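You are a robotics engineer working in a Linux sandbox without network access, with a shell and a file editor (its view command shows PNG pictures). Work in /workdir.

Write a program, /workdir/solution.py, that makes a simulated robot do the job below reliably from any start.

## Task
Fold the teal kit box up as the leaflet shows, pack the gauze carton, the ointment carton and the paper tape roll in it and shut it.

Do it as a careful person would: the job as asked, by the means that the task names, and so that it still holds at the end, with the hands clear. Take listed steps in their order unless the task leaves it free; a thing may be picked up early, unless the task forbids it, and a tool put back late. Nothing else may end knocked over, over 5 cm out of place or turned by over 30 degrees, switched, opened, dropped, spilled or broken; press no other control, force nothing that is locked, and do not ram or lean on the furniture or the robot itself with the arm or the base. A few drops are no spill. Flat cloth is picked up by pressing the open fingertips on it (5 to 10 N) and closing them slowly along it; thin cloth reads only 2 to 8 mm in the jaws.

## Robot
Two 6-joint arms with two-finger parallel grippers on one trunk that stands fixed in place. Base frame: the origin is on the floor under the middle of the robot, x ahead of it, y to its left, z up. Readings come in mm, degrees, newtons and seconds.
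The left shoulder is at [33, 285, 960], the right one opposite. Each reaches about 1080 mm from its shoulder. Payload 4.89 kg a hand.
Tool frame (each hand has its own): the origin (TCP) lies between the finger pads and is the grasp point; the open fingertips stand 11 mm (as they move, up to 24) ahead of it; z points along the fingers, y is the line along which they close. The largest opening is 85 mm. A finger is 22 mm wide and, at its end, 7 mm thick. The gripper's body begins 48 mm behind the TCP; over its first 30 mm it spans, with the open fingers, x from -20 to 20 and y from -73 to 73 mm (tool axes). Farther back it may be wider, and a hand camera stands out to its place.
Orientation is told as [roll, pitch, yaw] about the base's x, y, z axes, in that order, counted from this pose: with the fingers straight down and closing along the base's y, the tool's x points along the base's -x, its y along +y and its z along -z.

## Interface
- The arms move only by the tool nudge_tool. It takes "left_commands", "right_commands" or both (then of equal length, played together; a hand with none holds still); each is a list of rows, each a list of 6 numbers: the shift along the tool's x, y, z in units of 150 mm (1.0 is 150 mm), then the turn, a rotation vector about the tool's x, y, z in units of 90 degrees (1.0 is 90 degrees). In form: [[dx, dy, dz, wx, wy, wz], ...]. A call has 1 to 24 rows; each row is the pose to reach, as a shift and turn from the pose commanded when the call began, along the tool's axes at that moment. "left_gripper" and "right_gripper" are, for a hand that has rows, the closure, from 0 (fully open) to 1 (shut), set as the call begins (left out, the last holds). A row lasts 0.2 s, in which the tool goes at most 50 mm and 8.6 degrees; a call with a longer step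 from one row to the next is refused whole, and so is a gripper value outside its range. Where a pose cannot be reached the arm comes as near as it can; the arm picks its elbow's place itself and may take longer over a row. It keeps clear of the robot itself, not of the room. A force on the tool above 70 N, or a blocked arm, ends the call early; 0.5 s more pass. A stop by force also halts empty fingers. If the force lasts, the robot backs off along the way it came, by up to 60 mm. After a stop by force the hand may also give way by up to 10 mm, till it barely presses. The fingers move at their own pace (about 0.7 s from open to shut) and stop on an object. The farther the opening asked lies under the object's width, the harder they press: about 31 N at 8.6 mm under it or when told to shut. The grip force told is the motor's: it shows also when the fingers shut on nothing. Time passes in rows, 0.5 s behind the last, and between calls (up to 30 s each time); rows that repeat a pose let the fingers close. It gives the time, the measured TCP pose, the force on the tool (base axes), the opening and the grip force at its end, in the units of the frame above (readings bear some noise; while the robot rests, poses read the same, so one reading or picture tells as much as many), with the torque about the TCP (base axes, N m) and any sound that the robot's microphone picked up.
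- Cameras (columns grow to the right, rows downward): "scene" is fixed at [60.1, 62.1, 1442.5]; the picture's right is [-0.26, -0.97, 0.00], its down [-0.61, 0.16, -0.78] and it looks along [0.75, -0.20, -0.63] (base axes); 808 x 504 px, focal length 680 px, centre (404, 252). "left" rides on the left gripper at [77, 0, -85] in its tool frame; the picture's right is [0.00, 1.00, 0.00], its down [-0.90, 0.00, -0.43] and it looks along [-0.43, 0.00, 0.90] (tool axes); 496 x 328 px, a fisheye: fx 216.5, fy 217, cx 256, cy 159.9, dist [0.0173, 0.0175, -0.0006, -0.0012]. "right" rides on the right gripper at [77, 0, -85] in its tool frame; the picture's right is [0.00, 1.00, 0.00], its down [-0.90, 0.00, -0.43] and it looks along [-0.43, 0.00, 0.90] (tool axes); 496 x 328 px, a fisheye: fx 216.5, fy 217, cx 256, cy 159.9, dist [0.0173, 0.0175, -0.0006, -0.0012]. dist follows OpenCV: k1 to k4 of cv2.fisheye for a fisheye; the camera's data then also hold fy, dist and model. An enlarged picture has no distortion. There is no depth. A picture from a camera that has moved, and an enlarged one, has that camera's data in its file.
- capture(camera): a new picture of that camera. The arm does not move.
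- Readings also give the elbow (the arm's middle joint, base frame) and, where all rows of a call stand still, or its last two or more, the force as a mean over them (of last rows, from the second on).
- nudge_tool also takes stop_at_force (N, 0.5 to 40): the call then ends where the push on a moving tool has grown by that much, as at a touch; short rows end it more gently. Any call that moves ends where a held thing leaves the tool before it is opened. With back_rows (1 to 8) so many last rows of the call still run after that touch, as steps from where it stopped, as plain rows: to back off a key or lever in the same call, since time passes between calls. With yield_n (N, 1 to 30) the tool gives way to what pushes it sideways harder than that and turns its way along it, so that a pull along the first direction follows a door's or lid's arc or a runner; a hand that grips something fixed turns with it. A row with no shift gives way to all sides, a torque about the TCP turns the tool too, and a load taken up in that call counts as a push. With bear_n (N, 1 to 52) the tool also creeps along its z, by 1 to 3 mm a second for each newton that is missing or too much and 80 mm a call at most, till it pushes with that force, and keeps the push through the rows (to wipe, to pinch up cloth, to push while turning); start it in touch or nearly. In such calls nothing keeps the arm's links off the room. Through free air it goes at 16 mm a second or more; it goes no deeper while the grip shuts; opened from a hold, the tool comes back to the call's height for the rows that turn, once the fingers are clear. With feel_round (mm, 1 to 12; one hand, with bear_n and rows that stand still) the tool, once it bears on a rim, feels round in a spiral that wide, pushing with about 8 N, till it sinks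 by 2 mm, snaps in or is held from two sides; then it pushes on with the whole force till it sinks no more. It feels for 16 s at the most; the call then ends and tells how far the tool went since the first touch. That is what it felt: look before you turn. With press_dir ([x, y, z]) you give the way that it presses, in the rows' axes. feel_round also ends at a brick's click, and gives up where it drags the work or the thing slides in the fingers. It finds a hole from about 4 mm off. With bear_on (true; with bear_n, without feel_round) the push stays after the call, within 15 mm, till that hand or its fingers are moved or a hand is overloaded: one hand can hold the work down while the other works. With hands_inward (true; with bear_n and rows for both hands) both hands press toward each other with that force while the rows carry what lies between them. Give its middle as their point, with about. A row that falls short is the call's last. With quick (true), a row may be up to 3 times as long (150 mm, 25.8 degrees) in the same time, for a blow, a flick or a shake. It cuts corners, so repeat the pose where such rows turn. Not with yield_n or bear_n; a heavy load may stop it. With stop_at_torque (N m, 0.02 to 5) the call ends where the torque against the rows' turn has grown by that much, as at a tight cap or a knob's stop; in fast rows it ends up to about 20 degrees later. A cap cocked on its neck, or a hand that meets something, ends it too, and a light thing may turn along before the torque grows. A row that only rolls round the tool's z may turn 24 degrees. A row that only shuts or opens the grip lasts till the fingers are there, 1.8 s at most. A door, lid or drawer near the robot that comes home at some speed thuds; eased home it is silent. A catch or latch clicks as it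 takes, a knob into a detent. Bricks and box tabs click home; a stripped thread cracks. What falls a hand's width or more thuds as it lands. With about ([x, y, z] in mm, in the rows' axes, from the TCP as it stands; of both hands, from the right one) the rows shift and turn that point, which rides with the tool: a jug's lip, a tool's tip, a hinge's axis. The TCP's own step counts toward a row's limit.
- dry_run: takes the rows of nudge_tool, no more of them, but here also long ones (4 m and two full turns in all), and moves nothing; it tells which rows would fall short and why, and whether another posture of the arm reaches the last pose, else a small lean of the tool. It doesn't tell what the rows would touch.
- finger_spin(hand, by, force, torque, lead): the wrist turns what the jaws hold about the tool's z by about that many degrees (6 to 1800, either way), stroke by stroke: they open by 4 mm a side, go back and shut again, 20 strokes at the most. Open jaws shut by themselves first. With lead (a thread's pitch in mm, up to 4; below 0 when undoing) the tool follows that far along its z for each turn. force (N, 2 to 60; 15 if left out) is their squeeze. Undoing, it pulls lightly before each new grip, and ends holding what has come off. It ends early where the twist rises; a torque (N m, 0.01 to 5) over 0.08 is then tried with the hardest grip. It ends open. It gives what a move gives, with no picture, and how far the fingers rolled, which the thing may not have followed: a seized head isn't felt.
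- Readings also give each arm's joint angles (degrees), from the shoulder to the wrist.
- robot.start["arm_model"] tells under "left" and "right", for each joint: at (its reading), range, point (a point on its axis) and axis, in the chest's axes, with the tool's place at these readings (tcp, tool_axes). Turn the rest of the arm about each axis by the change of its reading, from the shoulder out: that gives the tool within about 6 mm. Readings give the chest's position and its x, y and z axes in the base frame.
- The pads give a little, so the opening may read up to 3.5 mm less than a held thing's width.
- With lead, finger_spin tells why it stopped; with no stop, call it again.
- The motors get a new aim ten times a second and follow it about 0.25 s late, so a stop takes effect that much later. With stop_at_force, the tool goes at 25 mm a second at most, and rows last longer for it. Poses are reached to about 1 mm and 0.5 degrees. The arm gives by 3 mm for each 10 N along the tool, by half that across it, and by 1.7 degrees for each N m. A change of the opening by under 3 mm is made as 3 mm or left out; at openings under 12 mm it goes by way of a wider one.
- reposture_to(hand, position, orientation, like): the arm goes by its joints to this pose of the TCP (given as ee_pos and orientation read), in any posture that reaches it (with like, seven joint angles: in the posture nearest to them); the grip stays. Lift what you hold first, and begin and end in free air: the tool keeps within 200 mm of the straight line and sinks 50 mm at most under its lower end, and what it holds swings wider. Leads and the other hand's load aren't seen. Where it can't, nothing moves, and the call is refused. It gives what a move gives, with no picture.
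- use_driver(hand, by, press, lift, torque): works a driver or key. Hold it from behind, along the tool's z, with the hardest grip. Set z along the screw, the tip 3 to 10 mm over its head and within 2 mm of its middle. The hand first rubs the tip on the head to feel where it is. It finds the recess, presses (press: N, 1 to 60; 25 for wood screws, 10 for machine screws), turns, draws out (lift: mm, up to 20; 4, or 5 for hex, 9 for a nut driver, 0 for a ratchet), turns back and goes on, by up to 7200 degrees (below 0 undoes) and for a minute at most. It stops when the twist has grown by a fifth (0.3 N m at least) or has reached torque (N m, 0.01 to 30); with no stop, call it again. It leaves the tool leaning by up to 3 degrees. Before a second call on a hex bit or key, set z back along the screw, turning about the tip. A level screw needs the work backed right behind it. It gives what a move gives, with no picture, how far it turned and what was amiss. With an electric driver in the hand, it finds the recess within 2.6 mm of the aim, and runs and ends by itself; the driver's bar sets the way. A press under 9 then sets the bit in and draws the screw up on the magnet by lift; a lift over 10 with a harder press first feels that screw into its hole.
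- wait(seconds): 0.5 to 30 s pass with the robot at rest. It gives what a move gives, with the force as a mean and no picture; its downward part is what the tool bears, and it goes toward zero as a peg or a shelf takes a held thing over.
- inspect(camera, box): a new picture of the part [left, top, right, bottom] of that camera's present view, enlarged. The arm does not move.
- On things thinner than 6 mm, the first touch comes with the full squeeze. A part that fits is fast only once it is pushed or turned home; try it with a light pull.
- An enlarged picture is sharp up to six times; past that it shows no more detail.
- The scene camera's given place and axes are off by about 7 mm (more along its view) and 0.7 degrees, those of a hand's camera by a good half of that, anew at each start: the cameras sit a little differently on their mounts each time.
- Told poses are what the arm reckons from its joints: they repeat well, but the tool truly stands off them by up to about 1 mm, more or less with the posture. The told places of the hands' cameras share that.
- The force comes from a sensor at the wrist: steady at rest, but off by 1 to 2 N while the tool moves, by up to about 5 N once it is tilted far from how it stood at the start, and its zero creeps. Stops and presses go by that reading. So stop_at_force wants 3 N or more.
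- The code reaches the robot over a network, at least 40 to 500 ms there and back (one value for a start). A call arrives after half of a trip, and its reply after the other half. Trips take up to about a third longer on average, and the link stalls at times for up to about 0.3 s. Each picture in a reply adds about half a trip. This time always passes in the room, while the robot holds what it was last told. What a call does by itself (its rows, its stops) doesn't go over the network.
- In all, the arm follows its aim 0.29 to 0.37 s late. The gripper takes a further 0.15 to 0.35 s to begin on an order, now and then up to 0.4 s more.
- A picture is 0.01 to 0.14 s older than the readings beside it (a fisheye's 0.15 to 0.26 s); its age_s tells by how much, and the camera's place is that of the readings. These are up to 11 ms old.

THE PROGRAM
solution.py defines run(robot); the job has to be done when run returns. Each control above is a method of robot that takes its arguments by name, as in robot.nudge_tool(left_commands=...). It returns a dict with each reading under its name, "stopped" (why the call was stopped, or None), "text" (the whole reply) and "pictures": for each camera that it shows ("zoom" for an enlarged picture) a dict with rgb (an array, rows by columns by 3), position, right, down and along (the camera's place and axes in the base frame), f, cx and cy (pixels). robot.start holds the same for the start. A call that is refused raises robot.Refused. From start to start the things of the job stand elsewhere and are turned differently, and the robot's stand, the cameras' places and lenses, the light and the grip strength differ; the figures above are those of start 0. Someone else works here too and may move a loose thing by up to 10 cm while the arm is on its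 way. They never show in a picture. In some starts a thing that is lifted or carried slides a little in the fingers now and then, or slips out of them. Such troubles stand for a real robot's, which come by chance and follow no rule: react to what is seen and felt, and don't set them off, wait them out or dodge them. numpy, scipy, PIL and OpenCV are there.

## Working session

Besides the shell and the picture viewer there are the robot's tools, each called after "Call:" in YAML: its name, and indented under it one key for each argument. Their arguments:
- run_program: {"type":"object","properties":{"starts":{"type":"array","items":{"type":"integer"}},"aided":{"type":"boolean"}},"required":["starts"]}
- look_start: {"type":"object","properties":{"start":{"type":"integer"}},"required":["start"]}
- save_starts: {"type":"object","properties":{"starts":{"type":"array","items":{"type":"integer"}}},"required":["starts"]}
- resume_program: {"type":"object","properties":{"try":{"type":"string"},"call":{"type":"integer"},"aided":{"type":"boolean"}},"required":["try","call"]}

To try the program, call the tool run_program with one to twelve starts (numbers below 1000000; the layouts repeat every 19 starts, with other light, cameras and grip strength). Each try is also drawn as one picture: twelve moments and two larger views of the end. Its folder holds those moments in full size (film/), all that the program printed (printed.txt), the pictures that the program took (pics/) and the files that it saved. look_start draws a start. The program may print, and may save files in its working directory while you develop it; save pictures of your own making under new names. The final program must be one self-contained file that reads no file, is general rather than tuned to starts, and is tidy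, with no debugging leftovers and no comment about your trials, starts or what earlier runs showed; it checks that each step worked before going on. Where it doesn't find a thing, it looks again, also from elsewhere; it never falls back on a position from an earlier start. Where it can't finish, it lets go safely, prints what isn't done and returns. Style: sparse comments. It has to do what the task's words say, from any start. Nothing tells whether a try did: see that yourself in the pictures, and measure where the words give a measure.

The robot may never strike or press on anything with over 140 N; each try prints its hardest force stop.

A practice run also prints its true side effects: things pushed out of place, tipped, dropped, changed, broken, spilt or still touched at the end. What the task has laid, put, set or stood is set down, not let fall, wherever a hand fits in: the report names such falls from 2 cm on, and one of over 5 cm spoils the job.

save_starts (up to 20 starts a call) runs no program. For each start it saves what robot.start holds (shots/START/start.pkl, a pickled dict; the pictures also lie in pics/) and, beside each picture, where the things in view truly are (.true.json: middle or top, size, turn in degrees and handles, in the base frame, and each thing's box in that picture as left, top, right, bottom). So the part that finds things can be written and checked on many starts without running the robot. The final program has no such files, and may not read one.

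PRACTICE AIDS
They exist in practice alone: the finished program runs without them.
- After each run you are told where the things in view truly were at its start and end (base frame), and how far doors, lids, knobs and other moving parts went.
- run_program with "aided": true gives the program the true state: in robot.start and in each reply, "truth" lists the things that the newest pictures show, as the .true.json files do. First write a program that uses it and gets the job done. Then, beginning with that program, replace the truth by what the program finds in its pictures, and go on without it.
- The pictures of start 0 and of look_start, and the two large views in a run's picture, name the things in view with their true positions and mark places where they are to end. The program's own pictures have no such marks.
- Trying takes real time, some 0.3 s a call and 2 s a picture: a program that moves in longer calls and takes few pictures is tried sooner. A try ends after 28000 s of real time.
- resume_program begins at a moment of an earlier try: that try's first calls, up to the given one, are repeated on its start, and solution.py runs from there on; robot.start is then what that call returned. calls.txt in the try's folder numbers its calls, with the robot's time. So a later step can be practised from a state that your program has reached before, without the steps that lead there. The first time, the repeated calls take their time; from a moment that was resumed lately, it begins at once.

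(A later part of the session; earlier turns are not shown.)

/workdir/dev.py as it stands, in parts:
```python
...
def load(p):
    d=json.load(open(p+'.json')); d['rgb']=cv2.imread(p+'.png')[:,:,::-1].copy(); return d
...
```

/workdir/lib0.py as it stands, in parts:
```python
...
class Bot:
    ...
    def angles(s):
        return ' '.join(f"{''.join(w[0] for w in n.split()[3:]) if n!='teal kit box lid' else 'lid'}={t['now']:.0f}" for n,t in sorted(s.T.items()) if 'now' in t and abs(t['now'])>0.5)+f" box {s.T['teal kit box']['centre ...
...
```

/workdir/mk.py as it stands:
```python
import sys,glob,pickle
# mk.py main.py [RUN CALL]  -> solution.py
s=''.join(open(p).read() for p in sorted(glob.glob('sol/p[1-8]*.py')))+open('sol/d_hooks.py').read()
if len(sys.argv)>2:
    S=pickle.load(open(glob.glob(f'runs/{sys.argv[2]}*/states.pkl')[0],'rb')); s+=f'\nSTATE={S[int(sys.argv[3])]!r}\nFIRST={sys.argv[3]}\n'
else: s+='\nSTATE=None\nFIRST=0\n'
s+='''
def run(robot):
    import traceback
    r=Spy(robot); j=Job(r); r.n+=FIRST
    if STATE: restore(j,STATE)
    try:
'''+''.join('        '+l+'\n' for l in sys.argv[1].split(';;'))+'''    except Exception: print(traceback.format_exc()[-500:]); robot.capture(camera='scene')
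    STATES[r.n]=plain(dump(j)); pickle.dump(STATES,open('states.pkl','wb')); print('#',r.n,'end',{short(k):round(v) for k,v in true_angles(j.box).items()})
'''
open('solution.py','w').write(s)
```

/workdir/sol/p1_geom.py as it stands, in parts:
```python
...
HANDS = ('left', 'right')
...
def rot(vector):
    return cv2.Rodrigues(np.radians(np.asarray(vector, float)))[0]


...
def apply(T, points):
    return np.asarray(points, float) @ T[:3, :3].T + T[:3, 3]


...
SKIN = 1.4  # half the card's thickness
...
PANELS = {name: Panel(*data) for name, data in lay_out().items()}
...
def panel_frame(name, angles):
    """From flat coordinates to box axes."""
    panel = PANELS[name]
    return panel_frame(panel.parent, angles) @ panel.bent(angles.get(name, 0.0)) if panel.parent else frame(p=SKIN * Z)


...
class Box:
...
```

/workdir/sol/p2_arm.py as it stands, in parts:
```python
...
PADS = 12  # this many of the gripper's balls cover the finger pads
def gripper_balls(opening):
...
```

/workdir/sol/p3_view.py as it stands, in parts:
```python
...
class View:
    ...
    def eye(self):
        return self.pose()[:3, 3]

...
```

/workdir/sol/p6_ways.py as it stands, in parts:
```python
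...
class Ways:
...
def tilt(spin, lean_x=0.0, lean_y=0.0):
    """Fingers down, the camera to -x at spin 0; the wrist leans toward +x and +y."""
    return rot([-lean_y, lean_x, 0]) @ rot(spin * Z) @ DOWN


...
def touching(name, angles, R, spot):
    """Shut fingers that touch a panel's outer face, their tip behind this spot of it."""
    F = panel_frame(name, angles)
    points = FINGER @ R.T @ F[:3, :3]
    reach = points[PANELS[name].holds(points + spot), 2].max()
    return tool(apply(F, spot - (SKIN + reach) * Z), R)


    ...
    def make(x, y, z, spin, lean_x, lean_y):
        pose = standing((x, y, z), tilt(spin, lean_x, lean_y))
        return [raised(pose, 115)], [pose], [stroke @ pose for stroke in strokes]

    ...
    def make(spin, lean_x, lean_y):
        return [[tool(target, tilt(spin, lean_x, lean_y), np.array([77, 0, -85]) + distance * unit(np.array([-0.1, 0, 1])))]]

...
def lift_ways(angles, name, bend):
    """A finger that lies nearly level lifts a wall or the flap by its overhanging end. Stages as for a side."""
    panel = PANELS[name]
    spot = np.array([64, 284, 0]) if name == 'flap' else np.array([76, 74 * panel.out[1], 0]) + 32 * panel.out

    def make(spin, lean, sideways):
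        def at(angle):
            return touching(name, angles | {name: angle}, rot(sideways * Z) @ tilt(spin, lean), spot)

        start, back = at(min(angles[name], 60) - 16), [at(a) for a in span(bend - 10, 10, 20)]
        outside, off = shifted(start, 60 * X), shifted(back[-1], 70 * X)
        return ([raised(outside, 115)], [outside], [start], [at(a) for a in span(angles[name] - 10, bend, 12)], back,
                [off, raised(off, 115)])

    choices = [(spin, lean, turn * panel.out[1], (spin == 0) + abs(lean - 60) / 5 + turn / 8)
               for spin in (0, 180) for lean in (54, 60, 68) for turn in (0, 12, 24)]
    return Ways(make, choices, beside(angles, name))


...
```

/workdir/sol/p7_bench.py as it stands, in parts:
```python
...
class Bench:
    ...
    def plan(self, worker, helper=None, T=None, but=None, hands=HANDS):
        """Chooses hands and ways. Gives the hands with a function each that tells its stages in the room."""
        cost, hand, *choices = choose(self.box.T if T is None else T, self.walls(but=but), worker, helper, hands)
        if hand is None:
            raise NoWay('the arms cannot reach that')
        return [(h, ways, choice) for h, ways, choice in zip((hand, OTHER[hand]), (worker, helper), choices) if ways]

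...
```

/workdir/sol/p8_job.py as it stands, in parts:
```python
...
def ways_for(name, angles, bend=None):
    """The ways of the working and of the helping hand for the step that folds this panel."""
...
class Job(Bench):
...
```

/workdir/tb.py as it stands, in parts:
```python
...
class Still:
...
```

```bash
cd /workdir && cat sol/p3_view.py sol/p4_room.py; cat mont.py tb.py
```

```text
# ---------------------------------------------------------------- pictures

class View:
    """A picture with its camera. Mount is the frame in which that camera's error is constant;
    balls (x, y, z, radius) cover the arms."""

    def __init__(self, camera, picture, mount, errors, balls):
        self.camera, self.errors = camera, errors
        self.rgb = cv2.GaussianBlur(picture['rgb'].astype(np.float32), (0, 0), 0.8)
        self.told = frame(np.column_stack([picture[k] for k in ('right', 'down', 'along')]), picture['position'])
        self.mount = frame(mount, picture['position'])
        self.focal = np.array([picture['f'], picture.get('fy', picture['f'])])
        self.centre = np.array([picture['cx'], picture['cy']]) - 0.5
        self.fisheye = picture['dist'] if picture.get('model') == 'fisheye' else None
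        self.size = np.array(self.rgb.shape[1::-1])
        self.pixels = np.stack(np.meshgrid(*(np.arange(1.5, n, 4) for n in self.size)), -1)
        self.clear = ~self.covered(balls)

    def covered(self, balls):
        """A coarse mask of what these balls hide."""
        offsets = balls[:, :3] - self.eye()
        sines = balls[:, 3] / np.linalg.norm(offsets, axis=1)
        outside = sines < 0.7
        return (self.rays(self.pixels) @ unit(offsets[outside]).T > np.sqrt(1 - sines[outside] ** 2)).any(-1)

    def pose(self, error=None):
        error = self.errors[self.camera] if error is None else error
        return self.mount @ frame(rot(error[3:6]), error[:3]) @ np.linalg.inv(self.mount) @ self.told

    def eye(self):
        return self.pose()[:3, 3]

    def project(self, points, error=None):
        T = self.pose(error)
        P = (np.asarray(points, float) - T[:3, 3]) @ T[:3, :3]
        if self.fisheye is None:
            return self.centre + self.focal * P[..., :2] / np.maximum(P[..., 2:], 1)
        off = np.arctan2(np.hypot(P[..., :1], P[..., 1:2]), P[..., 2:])
        return self.centre + self.focal * unit(P[..., :2]) * off * np.polyval([*self.fisheye[::-1], 1], off ** 2)

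    def rays(self, pixels):
        m = (pixels - self.centre) / self.focal
        if self.fisheye is None:
            rays = np.concatenate([m, np.ones_like(m[..., :1])], -1)
        else:
            off = radius = np.linalg.norm(m, axis=-1, keepdims=True)
            for _ in range(4):
                off = radius / np.polyval([*self.fisheye[::-1], 1], off ** 2)
            rays = np.concatenate([unit(m) * np.sin(off), np.cos(off)], -1)
        return unit(rays) @ self.pose()[:3, :3].T

    def on_plane(self, pixels, height):
        rays, eye = self.rays(pixels), self.eye()
        return eye + rays * (height - eye[2]) / np.minimum(rays[..., 2:], -1e-3)

    def inside(self, pixels):
        inside = ((pixels > 3) & (pixels < self.size - 4)).all(-1)
        if self.fisheye is not None:
            inside &= np.linalg.norm(pixels - self.centre, axis=-1) < 1.08 * self.focal[0]
        return inside

    def shows(self, pixels):
        cells = (np.clip(pixels, 0, self.size - 4) // 4).astype(int)
        return self.inside(pixels) & self.clear[cells[..., 1], cells[..., 0]]

    def sample(self, points):
        """The colours at points of the room; NaN where they are out of sight."""
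        pixels = self.project(points)
        return np.where(self.shows(pixels)[..., None], self.colours(pixels), np.nan)

    def colours(self, pixels):
        flat = pixels.reshape(-1, 2).astype(np.float32)
        rows = np.resize(flat, (len(flat) // 1024 + 1, 1024, 2))
        found = cv2.remap(self.rgb, rows, None, cv2.INTER_LINEAR).reshape(-1, 3)[:len(flat)]
        return found.reshape(pixels.shape[:-1] + (3,))


def tealness(rgb):
    r, g, b = np.moveaxis(rgb, -1, 0)
    return (g - r - 1.5 * np.maximum(b - 1.2 * g, 0)) / (g + r + 25)


def rim_samples():
    """Points along the panels' outlines: panel index, place, outward direction, and whether it is a cut."""
    rows = []
    for index, panel in enumerate(PANELS.values()):
        for a, b, normal in zip(panel.corners, panel.ends, panel.normals):
            count = int(np.linalg.norm(b - a) / 5)
            for t in (np.arange(1, count) / count):
                p = a + t * (b - a)
                on_tab = NAMES[index] == 'inner' and normal[1] < -0.9 and 31 < abs(p[0]) < 70
                if not on_tab:
                    rows.append((index, p, normal, not any(o.holds(p + 0.5 * normal) for o in PANELS.values())))
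    return [np.array(column) for column in zip(*rows)]


def face_samples():
    flat = grid(np.arange(-132, 140, 24), np.arange(-165, 300, 20), [0])
    rows = [(index, p) for index, panel in enumerate(PANELS.values()) for p in flat[panel.holds(flat, -2)]]
    return [np.array(column) for column in zip(*rows)]


RIM_PANEL, RIM_POINT, RIM_OUT, RIM_CUT = rim_samples()
FACE_PANEL, FACE_POINT = face_samples()


def placed(box, panels, points):
    frames = np.array(list(box.frames.values()))[panels]
    return np.einsum('nij,nj->ni', frames[:, :3, :3], points) + frames[:, :3, 3]


def first_hit(box, eye, rays):
    """How far each ray goes till it meets the card."""
    nearest = np.full(len(rays), np.inf)
    for name, F in box.frames.items():
        start, along = (eye - F[:3, 3]) @ F[:3, :3], rays @ F[:3, :3]
        far = -start[2] / np.where(np.abs(along[:, 2]) < 1e-6, 1e-6, along[:, 2])
        hit = (far > 0) & PANELS[name].holds(start + far[:, None] * along, 0.5)
        nearest = np.where(hit, np.minimum(nearest, far), nearest)
    return nearest


def outline(box, view, names=NAMES):
    """The rim samples at which a teal face should end in this view, with their pixels and pixel normals."""
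    eye = view.eye()
    chosen = np.isin(RIM_PANEL, [NAMES.index(n) for n in names])
    panels, flat, out, cut = RIM_PANEL[chosen], RIM_POINT[chosen], RIM_OUT[chosen], RIM_CUT[chosen]
    middle = placed(box, panels, flat)
    facing = dot(placed(box, panels, flat + Z) - middle, unit(eye - middle))
    lift = SKIN * np.sign(facing)[:, None] * Z
    P = placed(box, panels, flat + lift)
    pixels, along, beyond, across = view.project(
        [P] + [placed(box, panels, flat + d) for d in (lift + np.cross(out, Z), lift + out, -lift)])
    normals = unit(along - pixels)[:, ::-1] * [1, -1]
    scale = dot(beyond - pixels, normals)
    normals *= np.sign(scale)[:, None]
    within = placed(box, panels, flat + lift - 2.5 * out) - eye
    seen = first_hit(box, eye, unit(within)) > np.linalg.norm(within, axis=1) - 2
    ends = np.isinf(first_hit(box, eye, view.rays(pixels + 4 * normals)))
    ends |= cut & (dot(across - pixels, normals) > 2)
    good = view.shows(pixels) & seen & ends & (np.abs(facing) > 0.12)
    return panels[good], (flat + lift)[good], pixels[good], normals[good]


def teal_ends(view, pixels, normals, reach):
    """Along each normal, where teal gives way to something else; NaN where it does not."""
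    steps = np.arange(-reach - 3, reach + 3.1, 0.5)
    rgb = view.colours(pixels[:, None] + steps[:, None] * normals[:, None])
    teal, green = tealness(rgb), rgb[..., 1] - rgb[..., 0]
    fall = green[:, 2:-6] - green[:, 6:-2]
    before, fall, after = fall[:, :-2], fall[:, 1:-1], fall[:, 2:]
    inner, outer, steps = teal[:, :-10], teal[:, 10:], steps[5:-5]
    edge = (inner > 0.1) & (outer < 0.65 * inner) & (fall > 4) & (fall >= before) & (fall >= after)
    best = np.arange(len(pixels)), (edge * fall / (1 + (steps / reach) ** 2)).argmax(1)
    finer = 0.25 * (after - before) / np.maximum(2 * fall - before - after, 1e-3)
    return np.where(edge, steps + finer, np.nan)[best]


def fit_box(box, views, hinges=(), reaches=(8, 5, 3, 2, 1.5), cameras=(), height=1e-3):
    """Fits the box's place, the named hinges and the named cameras' errors to the teal outline. Reaches are in mm;
    height tells how unsure the table's is. Gives the box and the standard deviations of x, y, yaw and the hinges."""
    hinges, cameras = list(hinges), list(cameras)
    errors = views[0].errors
    first_error = 4 + len(hinges)
    prior = np.array([30, 30, 10, height] + [15] * len(hinges)
                     + [v for c in cameras for v in ([8] * 3 + [0.7] * 3 if c == 'scene' else [4] * 3 + [0.4] * 3)])

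    def state(x):
        moved = box.moved((x[0], x[1], x[3]), x[2], {h: box.angles[h] + a for h, a in zip(hinges, x[4:])})
        return moved, {c: errors[c] + e for c, e in zip(cameras, x[first_error:].reshape(-1, 6))}

    for reach in reaches:
        matches = []
        for view in views:
            panels, flat, pixels, normals = outline(box, view)
            if len(panels) > 5:
                size = np.linalg.norm(placed(box, panels, flat) - view.eye(), axis=1) / view.focal[0]
                found = teal_ends(view, pixels, normals, np.clip(reach / np.median(size), 2.5, 40))
                ok = np.isfinite(found)
                matches.append((view, panels[ok], flat[ok], normals[ok], (dot(pixels, normals) + found)[ok], size[ok]))
        if sum(len(m[1]) for m in matches) < 20:
            return box, prior[np.r_[:3, 4:first_error]]

        def misfit(x):
            moved, tried = state(x)
            return np.concatenate([(dot(v.project(placed(moved, panels, flat), tried.get(v.camera)), normals) - at) * size
                                   for v, panels, flat, normals, at, size in matches])

        r = misfit(0 * prior)
        J = np.column_stack([(misfit(0.01 * e) - r) / 0.01 for e in np.eye(len(prior))])
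        noise = np.hypot(1.0, np.concatenate([m[5] for m in matches]))
        offset = np.r_[np.zeros(first_error), *(errors[c] for c in cameras)]
        x = 0 * prior
        for _ in range(6):
            w = 1 / (1 + ((r + J @ x) / (0.4 * reach * noise)) ** 2) ** 2 / noise ** 2
            H = J.T @ (w[:, None] * J) + np.diag(prior ** -2)
            x = -np.linalg.solve(H, J.T @ (w * r) + offset / prior ** 2)
        box, tried = state(x)
        errors.update(tried)
    return box, np.sqrt(np.diag(np.linalg.inv(H)))[np.r_[:3, 4:first_error]]


def support(box, views, names=NAMES, reach=1.5):
    """How many of the outline's samples find their edge, and how many there are."""
    found = total = 0
    for view in views:
        panels, flat, pixels, normals = outline(box, view, names)
        if len(panels):
            size = np.median(np.linalg.norm(placed(box, panels, flat) - view.eye(), axis=1)) / view.focal[0]
            found += np.isfinite(teal_ends(view, pixels, normals, max(reach / size, 1.5))).sum()
            total += len(panels)
    return found, total


def scan_hinge(box, views, name, angles):
    """The box with that angle of a hinge at which most of its panels' outline is found."""
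    def merit(tried):
        found, total = support(tried, views, reach=2.5)
        return found - 0.6 * (total - found)

    return max((box.moved(angles={name: angle}) for angle in angles), key=merit)


def search_box(box, views, radius, yaws):
    """The place near this box at which most of its faces fall on teal."""
    shifts = grid(*[span(-radius, radius, 12)] * 2, [0])
    best = []
    for yaw in yaws:
        points = placed(box.moved(yaw=yaw), FACE_PANEL, FACE_POINT) + shifts[:, None]
        score = 0
        for view in views:
            score += np.nan_to_num(np.clip(tealness(view.sample(points)), -0.05, 0.2), nan=0.08).sum(1)
        best.append((score.max(), yaw, tuple(shifts[score.argmax()])))
    _, yaw, shift = max(best)
    return box.moved(shift, yaw)


def teal_patch(view, height):
    """The middle of the largest teal patch, taken to lie on the table, or None."""
    mask = cv2.morphologyEx((tealness(view.rgb) > 0.17).astype(np.uint8), cv2.MORPH_OPEN, np.ones((5, 5), np.uint8))
    count, labels, stats, _ = cv2.connectedComponentsWithStats(mask)
    if count < 2:
        return None
    pixels = np.argwhere(labels == 1 + stats[1:, cv2.CC_STAT_AREA].argmax())[::7, ::-1]
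    return np.median(view.on_plane(pixels.astype(float), height), axis=0)


# ---------------------------------------------------------------- the room

def plane(T, xs, ys):
    """The points of a raster in the plane of T, by x and y."""
    return apply(T, grid(xs, ys, [0])).reshape(len(xs), len(ys), 3)


def darkening(views, T, xs, ys, width):
    """How steeply the table's plane darkens along x and y, as a mean over the views; teal does not count."""
    total, count = 0, 0.5
    for view in views:
        rgb = view.sample(plane(T, xs, ys))
        light = np.where(tealness(rgb) < 0.02, np.log(rgb[..., 0] + rgb[..., 1] + 10), np.nan)
        slope = -np.stack(np.gradient(cv2.GaussianBlur(light, (0, 0), width)), -1)
        size = np.linalg.norm(slope, axis=-1, keepdims=True)
        total = total + np.nan_to_num(slope / (size + 0.04 / width))
        count = count + np.isfinite(size)
    return total / count ** 0.7


def strongest_line(views, T, xs, ys, turns=(0,), width=1):
    """The line across x at which the plane darkens most: its strength, and axes that have it as their y."""
    points, slope, best = grid(xs, ys), darkening(views, T, xs, ys, width).reshape(-1, 2), []
    for turn in turns:
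        across, along = rot(turn * Z)[:2, :2].T
        score = np.maximum(slope @ across - np.abs(slope @ along), 0)
        sums = np.histogram(points @ across, xs - (xs[1] - xs[0]) / 2, weights=score)[0]
        sums = np.convolve(sums, [0.5, 1, 0.5], 'same')
        best.append((sums.max(), turn, xs[sums.argmax()]))
    strength, turn, distance = max(best)
    return strength, T @ frame(rot(turn * Z)) @ frame(p=distance * X)


def find_edge(box, views):
    """The table's axes: the origin on its front edge, x off that edge, y along it away from the robot."""
    lines = [strongest_line(views, box.T @ frame(np.diag([side, 1, 1]), 45 * Y), np.arange(60, 340, 4.0),
                            np.arange(-480, 480, 4.0), np.arange(-42, 42, 0.5)) for side in (1, -1)]
    T = max(lines, key=lambda line: line[0])[1]
    T = strongest_line(views, T, np.arange(-24, 24.0), np.arange(-400, 400.0), np.arange(-2, 2, 0.1), 2)[1]
    return T @ np.diag([1, np.sign(T[:3, 1] @ T[:3, 3]), 1, 1])


def find_ends(T, views, things):
    """Where along the edge the table ends, beyond the points of the things on it."""
    ends = []
    for sign in (-1, 1):
        first = (sign * apply(np.linalg.inv(T), things)[:, 1]).max() + 15
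        line = strongest_line(views, T @ frame(np.column_stack([sign * Y, -X, Z])),
                              np.arange(first, first + 360, 4.0), np.arange(20, 500, 4.0))[1]
        ends.append(apply(np.linalg.inv(T), line[:3, 3])[1])
    return ends


LEAFLET = (324, 420)  # up its slope and across
LEAFLET_LEAN = 35


def find_leaflet(T, views):
    """The leaflet's axes: the origin in the middle of its foot, x up its slope, z out of its face."""
    foot = strongest_line(views, T, np.arange(-460, -260, 3.0), np.arange(-360, 360, 3.0), np.arange(-6, 6, 0.5))[1]
    F = foot @ frame(rot([0, -90 - LEAFLET_LEAN, 0]) @ np.diag([1, 1, -1]))
    xs, ys, wide = np.arange(6, LEAFLET[0], 5.0), np.arange(-500, 500, 5.0), LEAFLET[1] // 5
    sides = darkening(views, F, xs, ys, 1)[..., 1].mean(0)
    teal = np.mean([tealness(view.sample(plane(F, xs, ys))) > 0.08 for view in views], (0, 1))
    score = np.convolve(teal, np.ones(wide + 1), 'valid') / teal.sum() + sides[wide:] - sides[:-wide]
    return F @ frame(p=ys[score.argmax() + wide // 2] * Y)


GAUZE, OINTMENT, TAPE = 'gauze carton', 'ointment carton', 'paper tape roll'
SIZES = {GAUZE: (58, 55, 22), OINTMENT: (92, 28, 21), TAPE: (44, 44, 19)}


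def item_block(name, pose, margin=0.0):
    half = np.array(SIZES[name]) * [0.5, 0.5, 1] + margin
    return block(pose, half * [-1, -1, 0], half)


def item_balls(name):
    """Balls that cover an item, in its own axes."""
    length, width, height = SIZES[name]
    if name == TAPE:
        return np.array([(*(13 * rot(turn * Z)[0, :2]), height / 2, 9.5) for turn in range(0, 360, 45)])
    spots = grid(span(10 - length / 2, length / 2 - 10, 14), span(10 - width / 2, width / 2 - 10, 14), [height / 2])
    return np.c_[spots, np.full(len(spots), 10.5)]


def ring_mean(image, inner, outer, step):
    axis = step * np.arange(-int(outer / step), int(outer / step) + 1)
    radius = np.hypot(*np.meshgrid(axis, axis))
    kernel = ((radius >= inner) & (radius <= outer)).astype(np.float32)
    known = cv2.filter2D(np.isfinite(image).astype(np.float32), -1, kernel)
    total = cv2.filter2D(np.nan_to_num(image).astype(np.float32), -1, kernel)
    return np.where(known > 0.8 * kernel.sum(), total / np.maximum(known, 1), np.nan)


def tints(rgb, ground):
    """Logarithms of red, green and blue against the usual colour of the ground."""
    ground = ground[np.isfinite(ground[..., 0])]
    plain = ground[tealness(ground) < 0.05]
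    usual = np.median(plain if len(plain) > 10 else np.vstack([ground, [120, 105, 85]]), 0)
    return np.moveaxis(np.log((rgb + 8) / (usual + 8)), -1, 0)


def likeness(name, rgb, step):
    """How much each place of a top view looks like the middle of this item; about 1 where it is."""
    r, g, b = tints(rgb, rgb)
    if name == TAPE:
        hole, ring, around = (ring_mean(b + r, *radii, step) for radii in ((0, 10), (14.5, 20.5), (25, 31)))
        return np.minimum(0.6 * (ring - hole), 1.25 * (ring - around) + 0.5)
    tint = b - g - 0.45 * (g - r) - 0.17 if name == GAUZE else r - g - 0.06 - np.maximum(g - b, 0)
    return ring_mean(np.clip(tint / 0.12, 0, 1), 0, 26 if name == GAUZE else 18, step)


def spot_item(name, views, T, xs, ys):
    """The likeliest place of an item that lies on the plane of T, and how sure that is."""
    points = plane(T, xs, ys)
    maps = np.array([likeness(name, view.sample(points + SIZES[name][2] * Z), xs[1] - xs[0]) for view in views])
    score = np.nansum(np.clip(maps, -0.2, 1), 0) / (np.isfinite(maps).sum(0) + 0.4)
    return points.reshape(-1, 3)[score.argmax()], score.max()


def fit_carton(name, views, place):
    """The pose at which the carton's silhouette stands out best from its ground."""
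    length, width, height = SIZES[name]
    rim = np.array([row for s in (-0.5, 0.5) for t in np.linspace(-0.42, 0.42, 12)
                    for row in ((t * length, s * width, 0, 0, 2 * s, 0), (s * length, t * width, 0, 2 * s, 0, 0))])
    around = place + 70 * np.array([rot(turn * Z)[0] for turn in range(0, 360, 6)])
    grounds = [(view, view.sample(around)) for view in views if view.shows(view.project(around)).sum() > 15]

    def contrast(view, ground, points):
        rgb = view.sample(points)
        r, g, b = tints(rgb, ground)
        return np.minimum(np.abs(r - g) + np.abs(b - g) + np.maximum(b, 0), 0.35) * (tealness(rgb) < 0.12)

    yaw = 0
    for turns, radius, step, band in ((range(0, 180, 6), 40, 4, 4), (range(-6, 7, 2), 5, 1, 2), (range(-2, 3), 1, 0.5, 1.2)):
        places, best = place + grid(*[span(-radius, radius, step)] * 2, [0]), []
        for turn in turns:
            R = rot((yaw + turn) * Z)
            points, normals, score = rim[:, :3] @ R.T, rim[:, 3:] @ R.T, np.zeros(len(places))
            for view, ground in grounds:
                facing = (dot(normals, view.eye() - place - points) > 0)[:, None]
                inner = points + np.where(facing, band * (Z - 0.5 * normals), height * Z - band * normals)
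                outer = points + np.where(facing, 0, height * Z) + band * normals
                score += np.nansum(contrast(view, ground, places[:, None] + inner)
                                   - contrast(view, ground, places[:, None] + outer), 1)
            best.append((score.max(), yaw + turn, tuple(places[score.argmax()])))
        _, yaw, place = max(best)
        place = np.array(place)
    return frame(rot(yaw * Z), place)


def find_item(name, views, T, xs, ys):
    """The pose of an item on the plane of T, or None."""
    place, sure = spot_item(name, views, T, xs, ys)
    if sure < 0.2:
        return None
    if name == TAPE:
        return frame(p=spot_item(name, views, frame(p=place), *[np.arange(-42, 43.0)] * 2)[0])
    return fit_carton(name, views, place)
import sys,cv2,glob,numpy as np
# usage: mont.py run cols width idx...   (idx of files in pics/, or 'f' for film)
run=glob.glob(f'runs/{sys.argv[1]}*')[0]; cols=int(sys.argv[2]); w=int(sys.argv[3]); sel=sys.argv[4:]
fs=sorted(glob.glob(run+'/pics/*.png'))
if sel and sel[0]=='f': fs=sorted(glob.glob(run+'/film/*.png')); sel=sel[1:]
elif sel and sel[0] in('zoom','left','right','scene'): fs=[f for f in fs if sel[0] in f.split('/')[-1]]; sel=sel[1:]
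if sel:
    out=[]
    for s in sel:
        out+= fs[slice(*[int(x) if x else None for x in s.split(':')])] if ':' in s else [fs[int(s)]]
    fs=out
I=[]
for f in fs:
    im=cv2.imread(f); im=cv2.resize(im,(w,int(w*.63)),interpolation=cv2.INTER_AREA)
    im=(255*(im/255.)**0.7).astype(np.uint8)
    cv2.putText(im,f.split('/')[-1][:-4],(4,14),0,.5,(0,255,255),1); I.append(im)
while len(I)%cols: I.append(I[0]*0)
cv2.imwrite('/tmp/a.png',np.vstack([np.hstack(I[k:k+cols]) for k in range(0,len(I),cols)]))
import pickle,json,time,sys,glob,os
for p in sorted(glob.glob('sol/p[1-8]*.py')):
    if 'survey' not in p: exec(compile(open(p).read(),p,'exec'))
np.set_printoptions(suppress=True,precision=1,linewidth=200)
class Still:
    def __init__(s,n): s.start=pickle.load(open(f'shots/{n}/start.pkl','rb'))
def truth(s):
    T={}
    for c in ('scene','left','right'):
        for t in json.load(open(f'shots/{s}/pics/000_{c}.true.json'))['things']: T[t['name']]=t
    return T
def sheet(I,cols,w,h=.64,name='/tmp/a.png'):
    I=[cv2.resize(np.clip(np.nan_to_num(i),0,255).astype(np.uint8),(w,int(w*h)),interpolation=cv2.INTER_AREA) for i in I]
    while len(I)%cols: I.append(I[0]*0)
    cv2.imwrite(name,np.vstack([np.hstack(I[k:k+cols]) for k in range(0,len(I),cols)])[:,:,::-1])
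def first(s):
    f=f'/tmp/first{s}.pkl'
    rig=Rig(Still(s)); V=list(rig.first_view.values())
    if os.path.exists(f):
        T,E=pickle.load(open(f,'rb')); rig.errors.update(E); return rig,V,Box(T)
    b=search_box(Box(frame(p=teal_patch(V[0],740))),V,110,range(0,360,8))
    b,sd=fit_box(b,V,reaches=(20,12,8,5,3,2),cameras=rig.errors,height=20)
    pickle.dump((b.T,rig.errors),open(f,'wb'))
    return rig,V,b
```

```bash
cd /workdir && ls runs | tail -3; ls runs/033*/ runs/033*/film; cat runs/033*/printed.txt; tail -30 runs/033*/calls.txt | cut -c1-200
```

```text
031_start2
032_start0
033_start0
runs/033_start0/:
calls.txt
film
film.png
pics
printed.txt
solution.py
states.pkl
v242.pkl
v250.pkl
v256.pkl

runs/033_start0/film:
00_0s.png
01_26s.png
02_52s.png
03_86s.png
04_138s.png
05_175s.png
06_233s.png
07_295s.png
08_374s.png
09_476s.png
10_590s.png
11_674s.png
far side: ok -137..143 best -57 cost 20
back: ok -337..-37 best -97 cost 17
lid: ok -337..163 best -97 cost 4
#237 carry
 242 see -47,-72,1.9 err [-0.1  0.3] 0.0 537/604 sd0.2
 250 see -46,-97,-0.2 err [ 0.1 -0.1] -0.0 543/604 sd0.2
#250 fold back 90
 256 see -46,-95,-0.0 err [ 0.8 -1.1] 0.1 500/618 sd0.2
  STOP 262 stopped in row 19 (left hand): the force on the tool passed 
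d
    self.fold('back', 90)
    ~~~~~~~~~^^^^^^^^^^^^
  File "solution.py", line 1950, in g
    return f(self,*a,**k)
  File "solution.py", line 1683, in fold
    rig.move({worker: up}, step=6, rest=1)
    ~~~~~~~~^^^^^^^^^^^^^^^^^^^^^^^^^^^^^^
  File "solution.py", line 815, in move
    raise (Slipped if 'left the tool' in stop else Failed)(stop.split(';')[0])
<run_path>.Failed: stopped in row 19 (left hand): the force on the tool passed its limit at 70 N (the readings are from after the stop)

# 262 end {'front': 89, 'top': 83, 'inner': 96, 'back': 72, 'lid': -1, 'flap': 0, 'ns': 91, 'nfe': 90, 'nbe': 97, 'nw': -9, 'fs': 89, 'ffe': 90, 'fbe': 91, 'fw': 0}
234 607.5 s nudge_tool
235 607.6 s capture
236 607.8 s capture
237 608.0 s capture
238 634.0 s nudge_tool
239 635.8 s nudge_tool
240 635.9 s inspect
241 636.1 s inspect
242 636.3 s inspect
243 638.8 s nudge_tool
244 641.0 s nudge_tool
245 643.6 s nudge_tool
246 646.0 s nudge_tool
247 648.4 s nudge_tool
248 648.5 s inspect
249 648.7 s inspect
250 648.9 s inspect
251 651.7 s nudge_tool
252 656.1 s nudge_tool
253 658.5 s nudge_tool
254 658.6 s inspect
255 658.8 s capture
256 659.0 s capture
257 661.4 s nudge_tool
258 663.6 s nudge_tool
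259 665.2 s nudge_tool
260 667.7 s nudge_tool
261 669.7 s nudge_tool
262 674.0 s nudge_tool
263 674.1 s capture
```

```bash
cd /workdir && ls runs/033*/pics; python mont.py 033 2 700 -4: ; cat exp/e7.py | head -60; grep -n "def lift_pose" -A14 lib0.py exp/*.py | head -60
```

```text
277_scene.json
277_scene.png
278_left.json
278_left.png
279_right.json
279_right.png
282_zoom.json
282_zoom.png
283_zoom.json
283_zoom.png
284_zoom.json
284_zoom.png
291_zoom.json
291_zoom.png
292_zoom.json
292_zoom.png
293_zoom.json
293_zoom.png
297_zoom.json
297_zoom.png
298_left.json
298_left.png
299_right.json
299_right.png
306_scene.json
306_scene.png
def run(robot):
    b=Bot(robot); f=Frame(b,(657,-90),-132)
    def S(t,p=(0,80,30),w=200): f.rep(t); f.see(p,w)
    b.go(right=up(b,'right',90),lg=1,hold=3); b.sync()
    b.go(left=f.W((0,-70,60),ori(180,0,0)),right=f.W((150,110,90),ori(180,40)))
    b.go(left=f.W((0,-70,44),ori(180,0,0)),step=3,hold=2); S('top',(0,-60,30),130)
    b.go(left=f.W((0,-70,80),ori(180,0,0))); S('rel',(0,-60,30),130)
    RL=ori(180,-10,-20)
    P=lambda t,**k: lift_pose(f,1,t,spin=180,**k)
    b.go(left=f.W((0,-10,80),RL),right=P(-12,depth=-40))
    b.go(left=f.W((0,-10,15),RL),right=P(-12))
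    b.go(left=f.W((0,-10,-1),RL)); S('under')
    b.go(right=[P(t) for t in range(-5,91,5)]); S('90')
    b.go(right=[P(t) for t in range(80,29,-10)]); S('back')
    b.go(right=P(30,depth=-70))
    def Q(th,r=130,off=0):
        a=np.radians(th); return f.W((20,74+r*np.cos(a)-(1.4+off)*np.sin(a),1.4+r*np.sin(a)+(1.4+off)*np.cos(a)),ori(180,20,0),(0,7,24))
    b.go(right=f.W((190,130,150),ori(180,30)))
    b.go(right=Q(65,130,10))
    b.go(right=[Q(t) for t in range(55,24,-5)]); S('25')
    b.go(right=Q(60)); S('rel')
    b.go(right=[Q(t) for t in range(45,-1,-5)],hold=2); S('0')
    b.go(right=Q(45)); S('rel')
    b.go(right=[Q(t) for t in range(20,-1,-5)],hold=2); b.take(robot.wait(seconds=10))
    b.go(right=Q(35)); S('rel')
lib0.py:114:def lift_pose(f,sy,th,r=36,L=60,depth=18,xe=91.5,spin=0,hy=74):
lib0.py-115-    a=np.radians(th); e=np.array([np.cos(a),np.sin(a)]); n=np.array([np.sin(a),-np.cos(a)])
lib0.py-116-    c=np.array([hy,1.4])+r*e+n*(1.4+7*abs(np.sin(a))+11/np.sin(np.radians(L))*abs(np.cos(a)))
lib0.py-117-    return f.W((xe,sy*c[0],c[1]),ori(spin,L),(0,0,24-depth))
lib0.py-118-def ik(h,p,R,chest=np.array([0,0,960.])):
lib0.py-119-    s=1 if h=='left' else -1
lib0.py-120-    b=chest+[60,420*s,0]; z=R[:,2]; W=p-242*z; d=W-b
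lib0.py-121-    rho=np.hypot(d[0],d[1]); az=np.arctan2(d[1],d[0])+s*np.arcsin(min(1,134/rho))
lib0.py-122-    r=np.array([np.cos(az),np.sin(az),0]); m=np.array([-r[1],r[0],0])
lib0.py-123-    a=np.cross(z,m); sn=np.linalg.norm(a); a/=sn
lib0.py-124-    W4=W-100*a; u,v=(W4-b)@r,(W4-b)[2]
lib0.py-125-    return np.hypot(u,v),np.degrees(np.arcsin(min(sn,1)))
lib0.py-126-
lib0.py-127-def flap_pose(f,o,out,th,L,lean,side=0,s=14,spin=0):
lib0.py-128-    "finger under a flap hinged at o that lies along out; wrist leans outward by lean and along the hinge by side"
```

View /workdir/runs/033_start0/film.png

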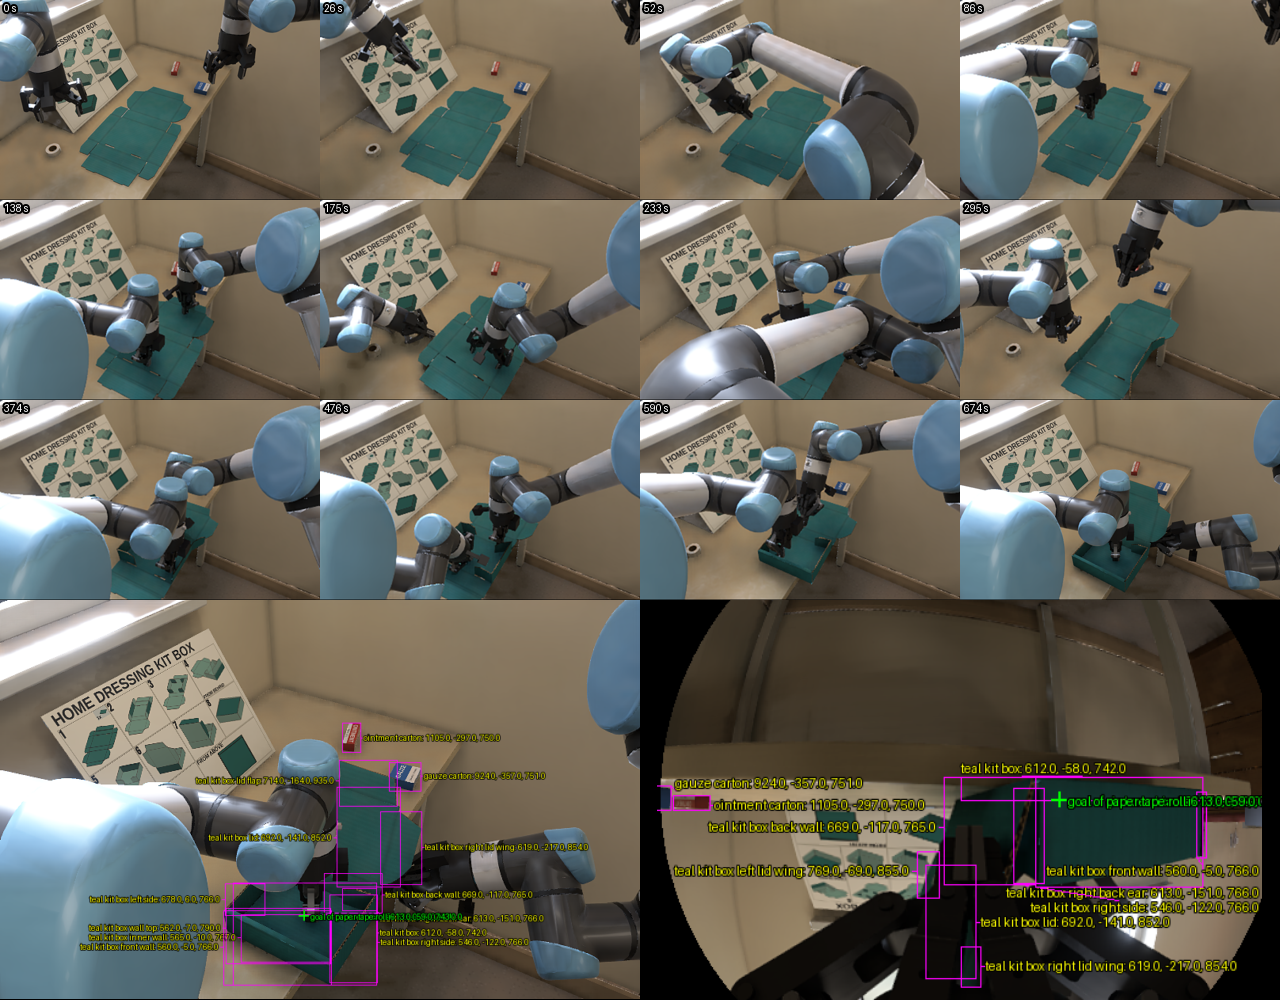

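View /workdir/runs/033_start0/pics/306_scene.png

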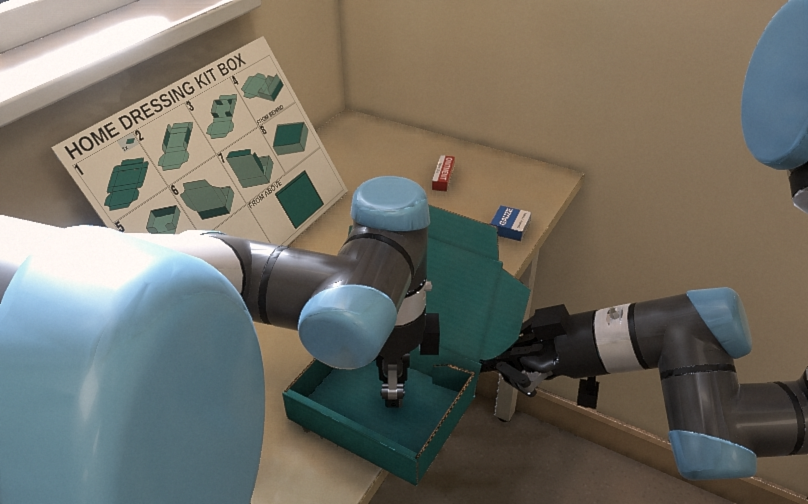

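```bash
cd /workdir && export OMP_NUM_THREADS=1 && cat > /tmp/t.py <<'E'
exec(open('tb.py').read())
S=pickle.load(open('runs/033_start0/states.pkl','rb')); d=S[262]
j=Job(Still(0)); j.box=Box(np.array(d['T']),d['angles']); j.table=np.array(d['table']); j.ends=d['ends']; j.leaflet=np.array(d['leaflet']); j.items={k:np.array(v) for k,v in d['items'].items()}
print({k:round(v) for k,v in j.box.angles.items()})
for p in j.plan(*ways_for('back',j.box.angles,90)):
    print(p[0],p[2])
    for st in p[1].make(*p[2]):
        for P in st: print('   ',apply(P,[0,0,24]))
        print()
for h in HANDS: print(h,apply(np.linalg.inv(j.box.T)@np.array(d['target'][h]),[0,0,24]))
E
python /tmp/t.py
```

```text
{'front': 90, 'top': 90, 'inner': 90, 'back': 0, 'lid': 0, 'flap': 0, 'near side': 89, 'near front ear': 97, 'near back ear': 97, 'near wing': 0, 'far side': 85, 'far front ear': 91, 'far back ear': 96, 'far wing': 0}
right (180, 60, np.float64(12.0))
    [136.   97.6 103. ]

    [136.   97.6 -32.3]

    [ 76.   97.6 -32.3]

    [ 76.  101.1 -29.2]
    [ 76.  106.5 -21.7]
    [ 76.  110.  -13.6]
    [ 76. 112.  -6.]
    [ 76.  112.    2.5]
    [ 76.  109.7  11.2]
    [ 76.  105.   19.3]
    [76.  98.  26.2]
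    [76.  91.  30.7]
    [76.  83.4 33.4]

    [76.  90.3 31. ]
    [ 76.  101.5  23.1]
    [ 76.  109.9  10.8]
    [ 76.  112.3  -2.9]
    [ 76.  109.4 -15. ]

    [146.  109.4 -15. ]
    [146.  109.4 103. ]

left (10, np.float64(5.0), 2.8, 30, np.float64(0.0), np.float64(0.0))
    [10.  5. 91.]

    [10.   5.   2.8]

    [10.   5.   2.8]

left [9.5 5.2 3.1]
right [75.7 93.9 30.3]
```

```bash
cd /workdir && export OMP_NUM_THREADS=1 && cat > /tmp/t.py <<'E'
exec(open('tb.py').read())
def proom(name,angles,pose):
    g=gripper_balls(0); P=apply(np.linalg.inv(panel_frame(name,angles))@pose,g[:,:3]); p=PANELS[name]
    d=np.maximum((P@p.normals.T-p.limits).max(1),0)
    return (np.hypot(d,np.maximum(np.abs(P[:,2])-SKIN,0))-g[:,3])
A=Box(np.eye(4)).angles
for r in (32,26,22,18):
  for lean in (54,60,68,76):
    for turn in (-12,0,12,24):
        out=[]
        for a in (-16,0,20,40,60,72,90):
            P=touching('back',A|{'back':a},rot(turn*Z)@tilt(180,lean),np.array([76,74+r,0]))
            out.append(proom('near wing',A|{'back':max(a,0)},P)[PADS:].min())
        print(r,lean,turn,np.round(out).astype(int),end=' | ')
    print()
E
python /tmp/t.py
```

```text
32 54 -12 [21 16  5 -1 -2 -2 -5] | 32 54 0 [12 10 -3 -5 -2 -3 -6] | 32 54 12 [ 1 -1 -8 -5 -5 -3 -7] | 32 54 24 [ -8  -6 -11  -9  -5  -9   0] | 
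32 60 -12 [23 19  9  3  3  3 -1] | 32 60 0 [14 11  1 -1  3  3 -2] | 32 60 12 [  1   1 -11  -4   1   1  -1] | 32 60 24 [ -9 -11 -11  -4   0   0   4] | 
32 68 -12 [26 21 14  9  8  9  4] | 32 68 0 [16 13  7  4  7  8  4] | 32 68 12 [ 2  3 -6  1  8  7  5] | 32 68 24 [-10  -9  -9   2   6   6  10] | 
32 76 -12 [28 24 18 15 14 15 10] | 32 76 0 [19 15 11 10 13 14 11] | 32 76 12 [ 4  3  1  6 14 13 12] | 32 76 24 [-9 -4 -5  7 12 13 15] | 
26 54 -12 [26 20 10  3  2  2 -5] | 26 54 0 [16 14  0 -2  2  0 -3] | 26 54 12 [ 5  2 -8 -5 -1 -4 -3] | 26 54 24 [ -8  -6 -11  -6  -3  -9   2] | 
26 60 -12 [28 23 14  7  6  7  1] | 26 60 0 [18 16  4  2  5  6  1] | 26 60 12 [ 5  4 -9 -2  5  4  2] | 26 60 24 [ -9 -11 -11  -1   2   3   7] | 
26 68 -12 [30 26 19 13 12 12  7] | 26 68 0 [20 18 10  8 10 12  8] | 26 68 12 [ 5  6 -3  3 10 11  9] | 26 68 24 [-8 -9 -6  2 10 10 13] | 
26 76 -12 [32 28 23 19 18 18 14] | 26 76 0 [22 19 15 14 16 18 14] | 26 76 12 [ 7  6  4  9 16 17 16] | 26 76 24 [-8 -4 -2  8 16 17 19] | 
22 54 -12 [30 23 13  6  4  4 -5] | 22 54 0 [19 17  2  0  3  3 -2] | 22 54 12 [ 7  4 -8 -4  1 -4  0] | 22 54 24 [ -7  -6 -10  -4  -3  -9   4] | 
22 60 -12 [31 26 17 10  8  9  3] | 22 60 0 [20 19  6  5  7  9  4] | 22 60 12 [ 7  6 -7  0  7  7  5] | 22 60 24 [ -8 -10 -11  -1   2   3   9] | 
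22 68 -12 [33 29 22 16 14 14 10] | 22 68 0 [22 20 12 10 12 15 10] | 22 68 12 [ 8  8 -1  5 11 13 12] | 22 68 24 [-6 -7 -6  3 13 13 15] | 
22 76 -12 [35 31 26 22 20 20 16] | 22 76 0 [24 22 17 16 18 20 17] | 22 76 12 [ 9  8  5 11 18 20 18] | 22 76 24 [-6 -4  0  9 19 19 21] | 
18 54 -12 [33 27 16  9  6  7 -5] | 18 54 0 [21 20  4  3  5  3 -2] | 18 54 12 [10  6 -8 -2  4 -4  2] | 18 54 24 [ -4  -6 -10  -3  -3  -9   6] | 
18 60 -12 [35 29 20 13 10 11  6] | 18 60 0 [23 21  8  7  9 11  7] | 18 60 12 [10  8 -5  2  8  7  8] | 18 60 24 [ -5  -8 -11  -1   2   3  11] | 
18 68 -12 [36 32 25 19 17 17 13] | 18 68 0 [25 23 14 13 15 17 14] | 18 68 12 [10 10  1  8 13 17 15] | 18 68 24 [-4 -6 -6  4 14 15 17] | 
18 76 -12 [38 34 29 25 23 23 19] | 18 76 0 [27 24 20 19 21 23 20] | 18 76 12 [11  9  7 13 20 23 21] | 18 76 24 [-5 -3  0 10 21 22 24] | 
```

```bash
cd /workdir && python - <<'E'
import re
p='sol/p6_ways.py'; s=open(p).read()
s=s.replace("np.array([76, 74 * panel.out[1], 0]) + 32 * panel.out","np.array([76, 74 * panel.out[1], 0]) + 26 * panel.out")
s=s.replace("""    choices = [(spin, lean, turn * panel.out[1], (spin == 0) + abs(lean - 60) / 5 + turn / 8)
               for spin in (0, 180) for lean in (54, 60, 68) for turn in (0, 12, 24)]
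""","""    turns = (0, -12, -24) + (12, 24) * (name != 'back')  # the back wall has the wing beside it
    choices = [(spin, lean, turn, (spin == 0) + abs(lean - 66) / 5 + abs(turn) / 8)
               for spin in (0, 180) for lean in (60, 68, 76) for turn in turns]
""")
open(p,'w').write(s)
E
python mk.py "j.plan_stations();;j.fold_lid();;j.fill();;j.shut();;j.push_in()" 032 234
```

```text
(no output)
```

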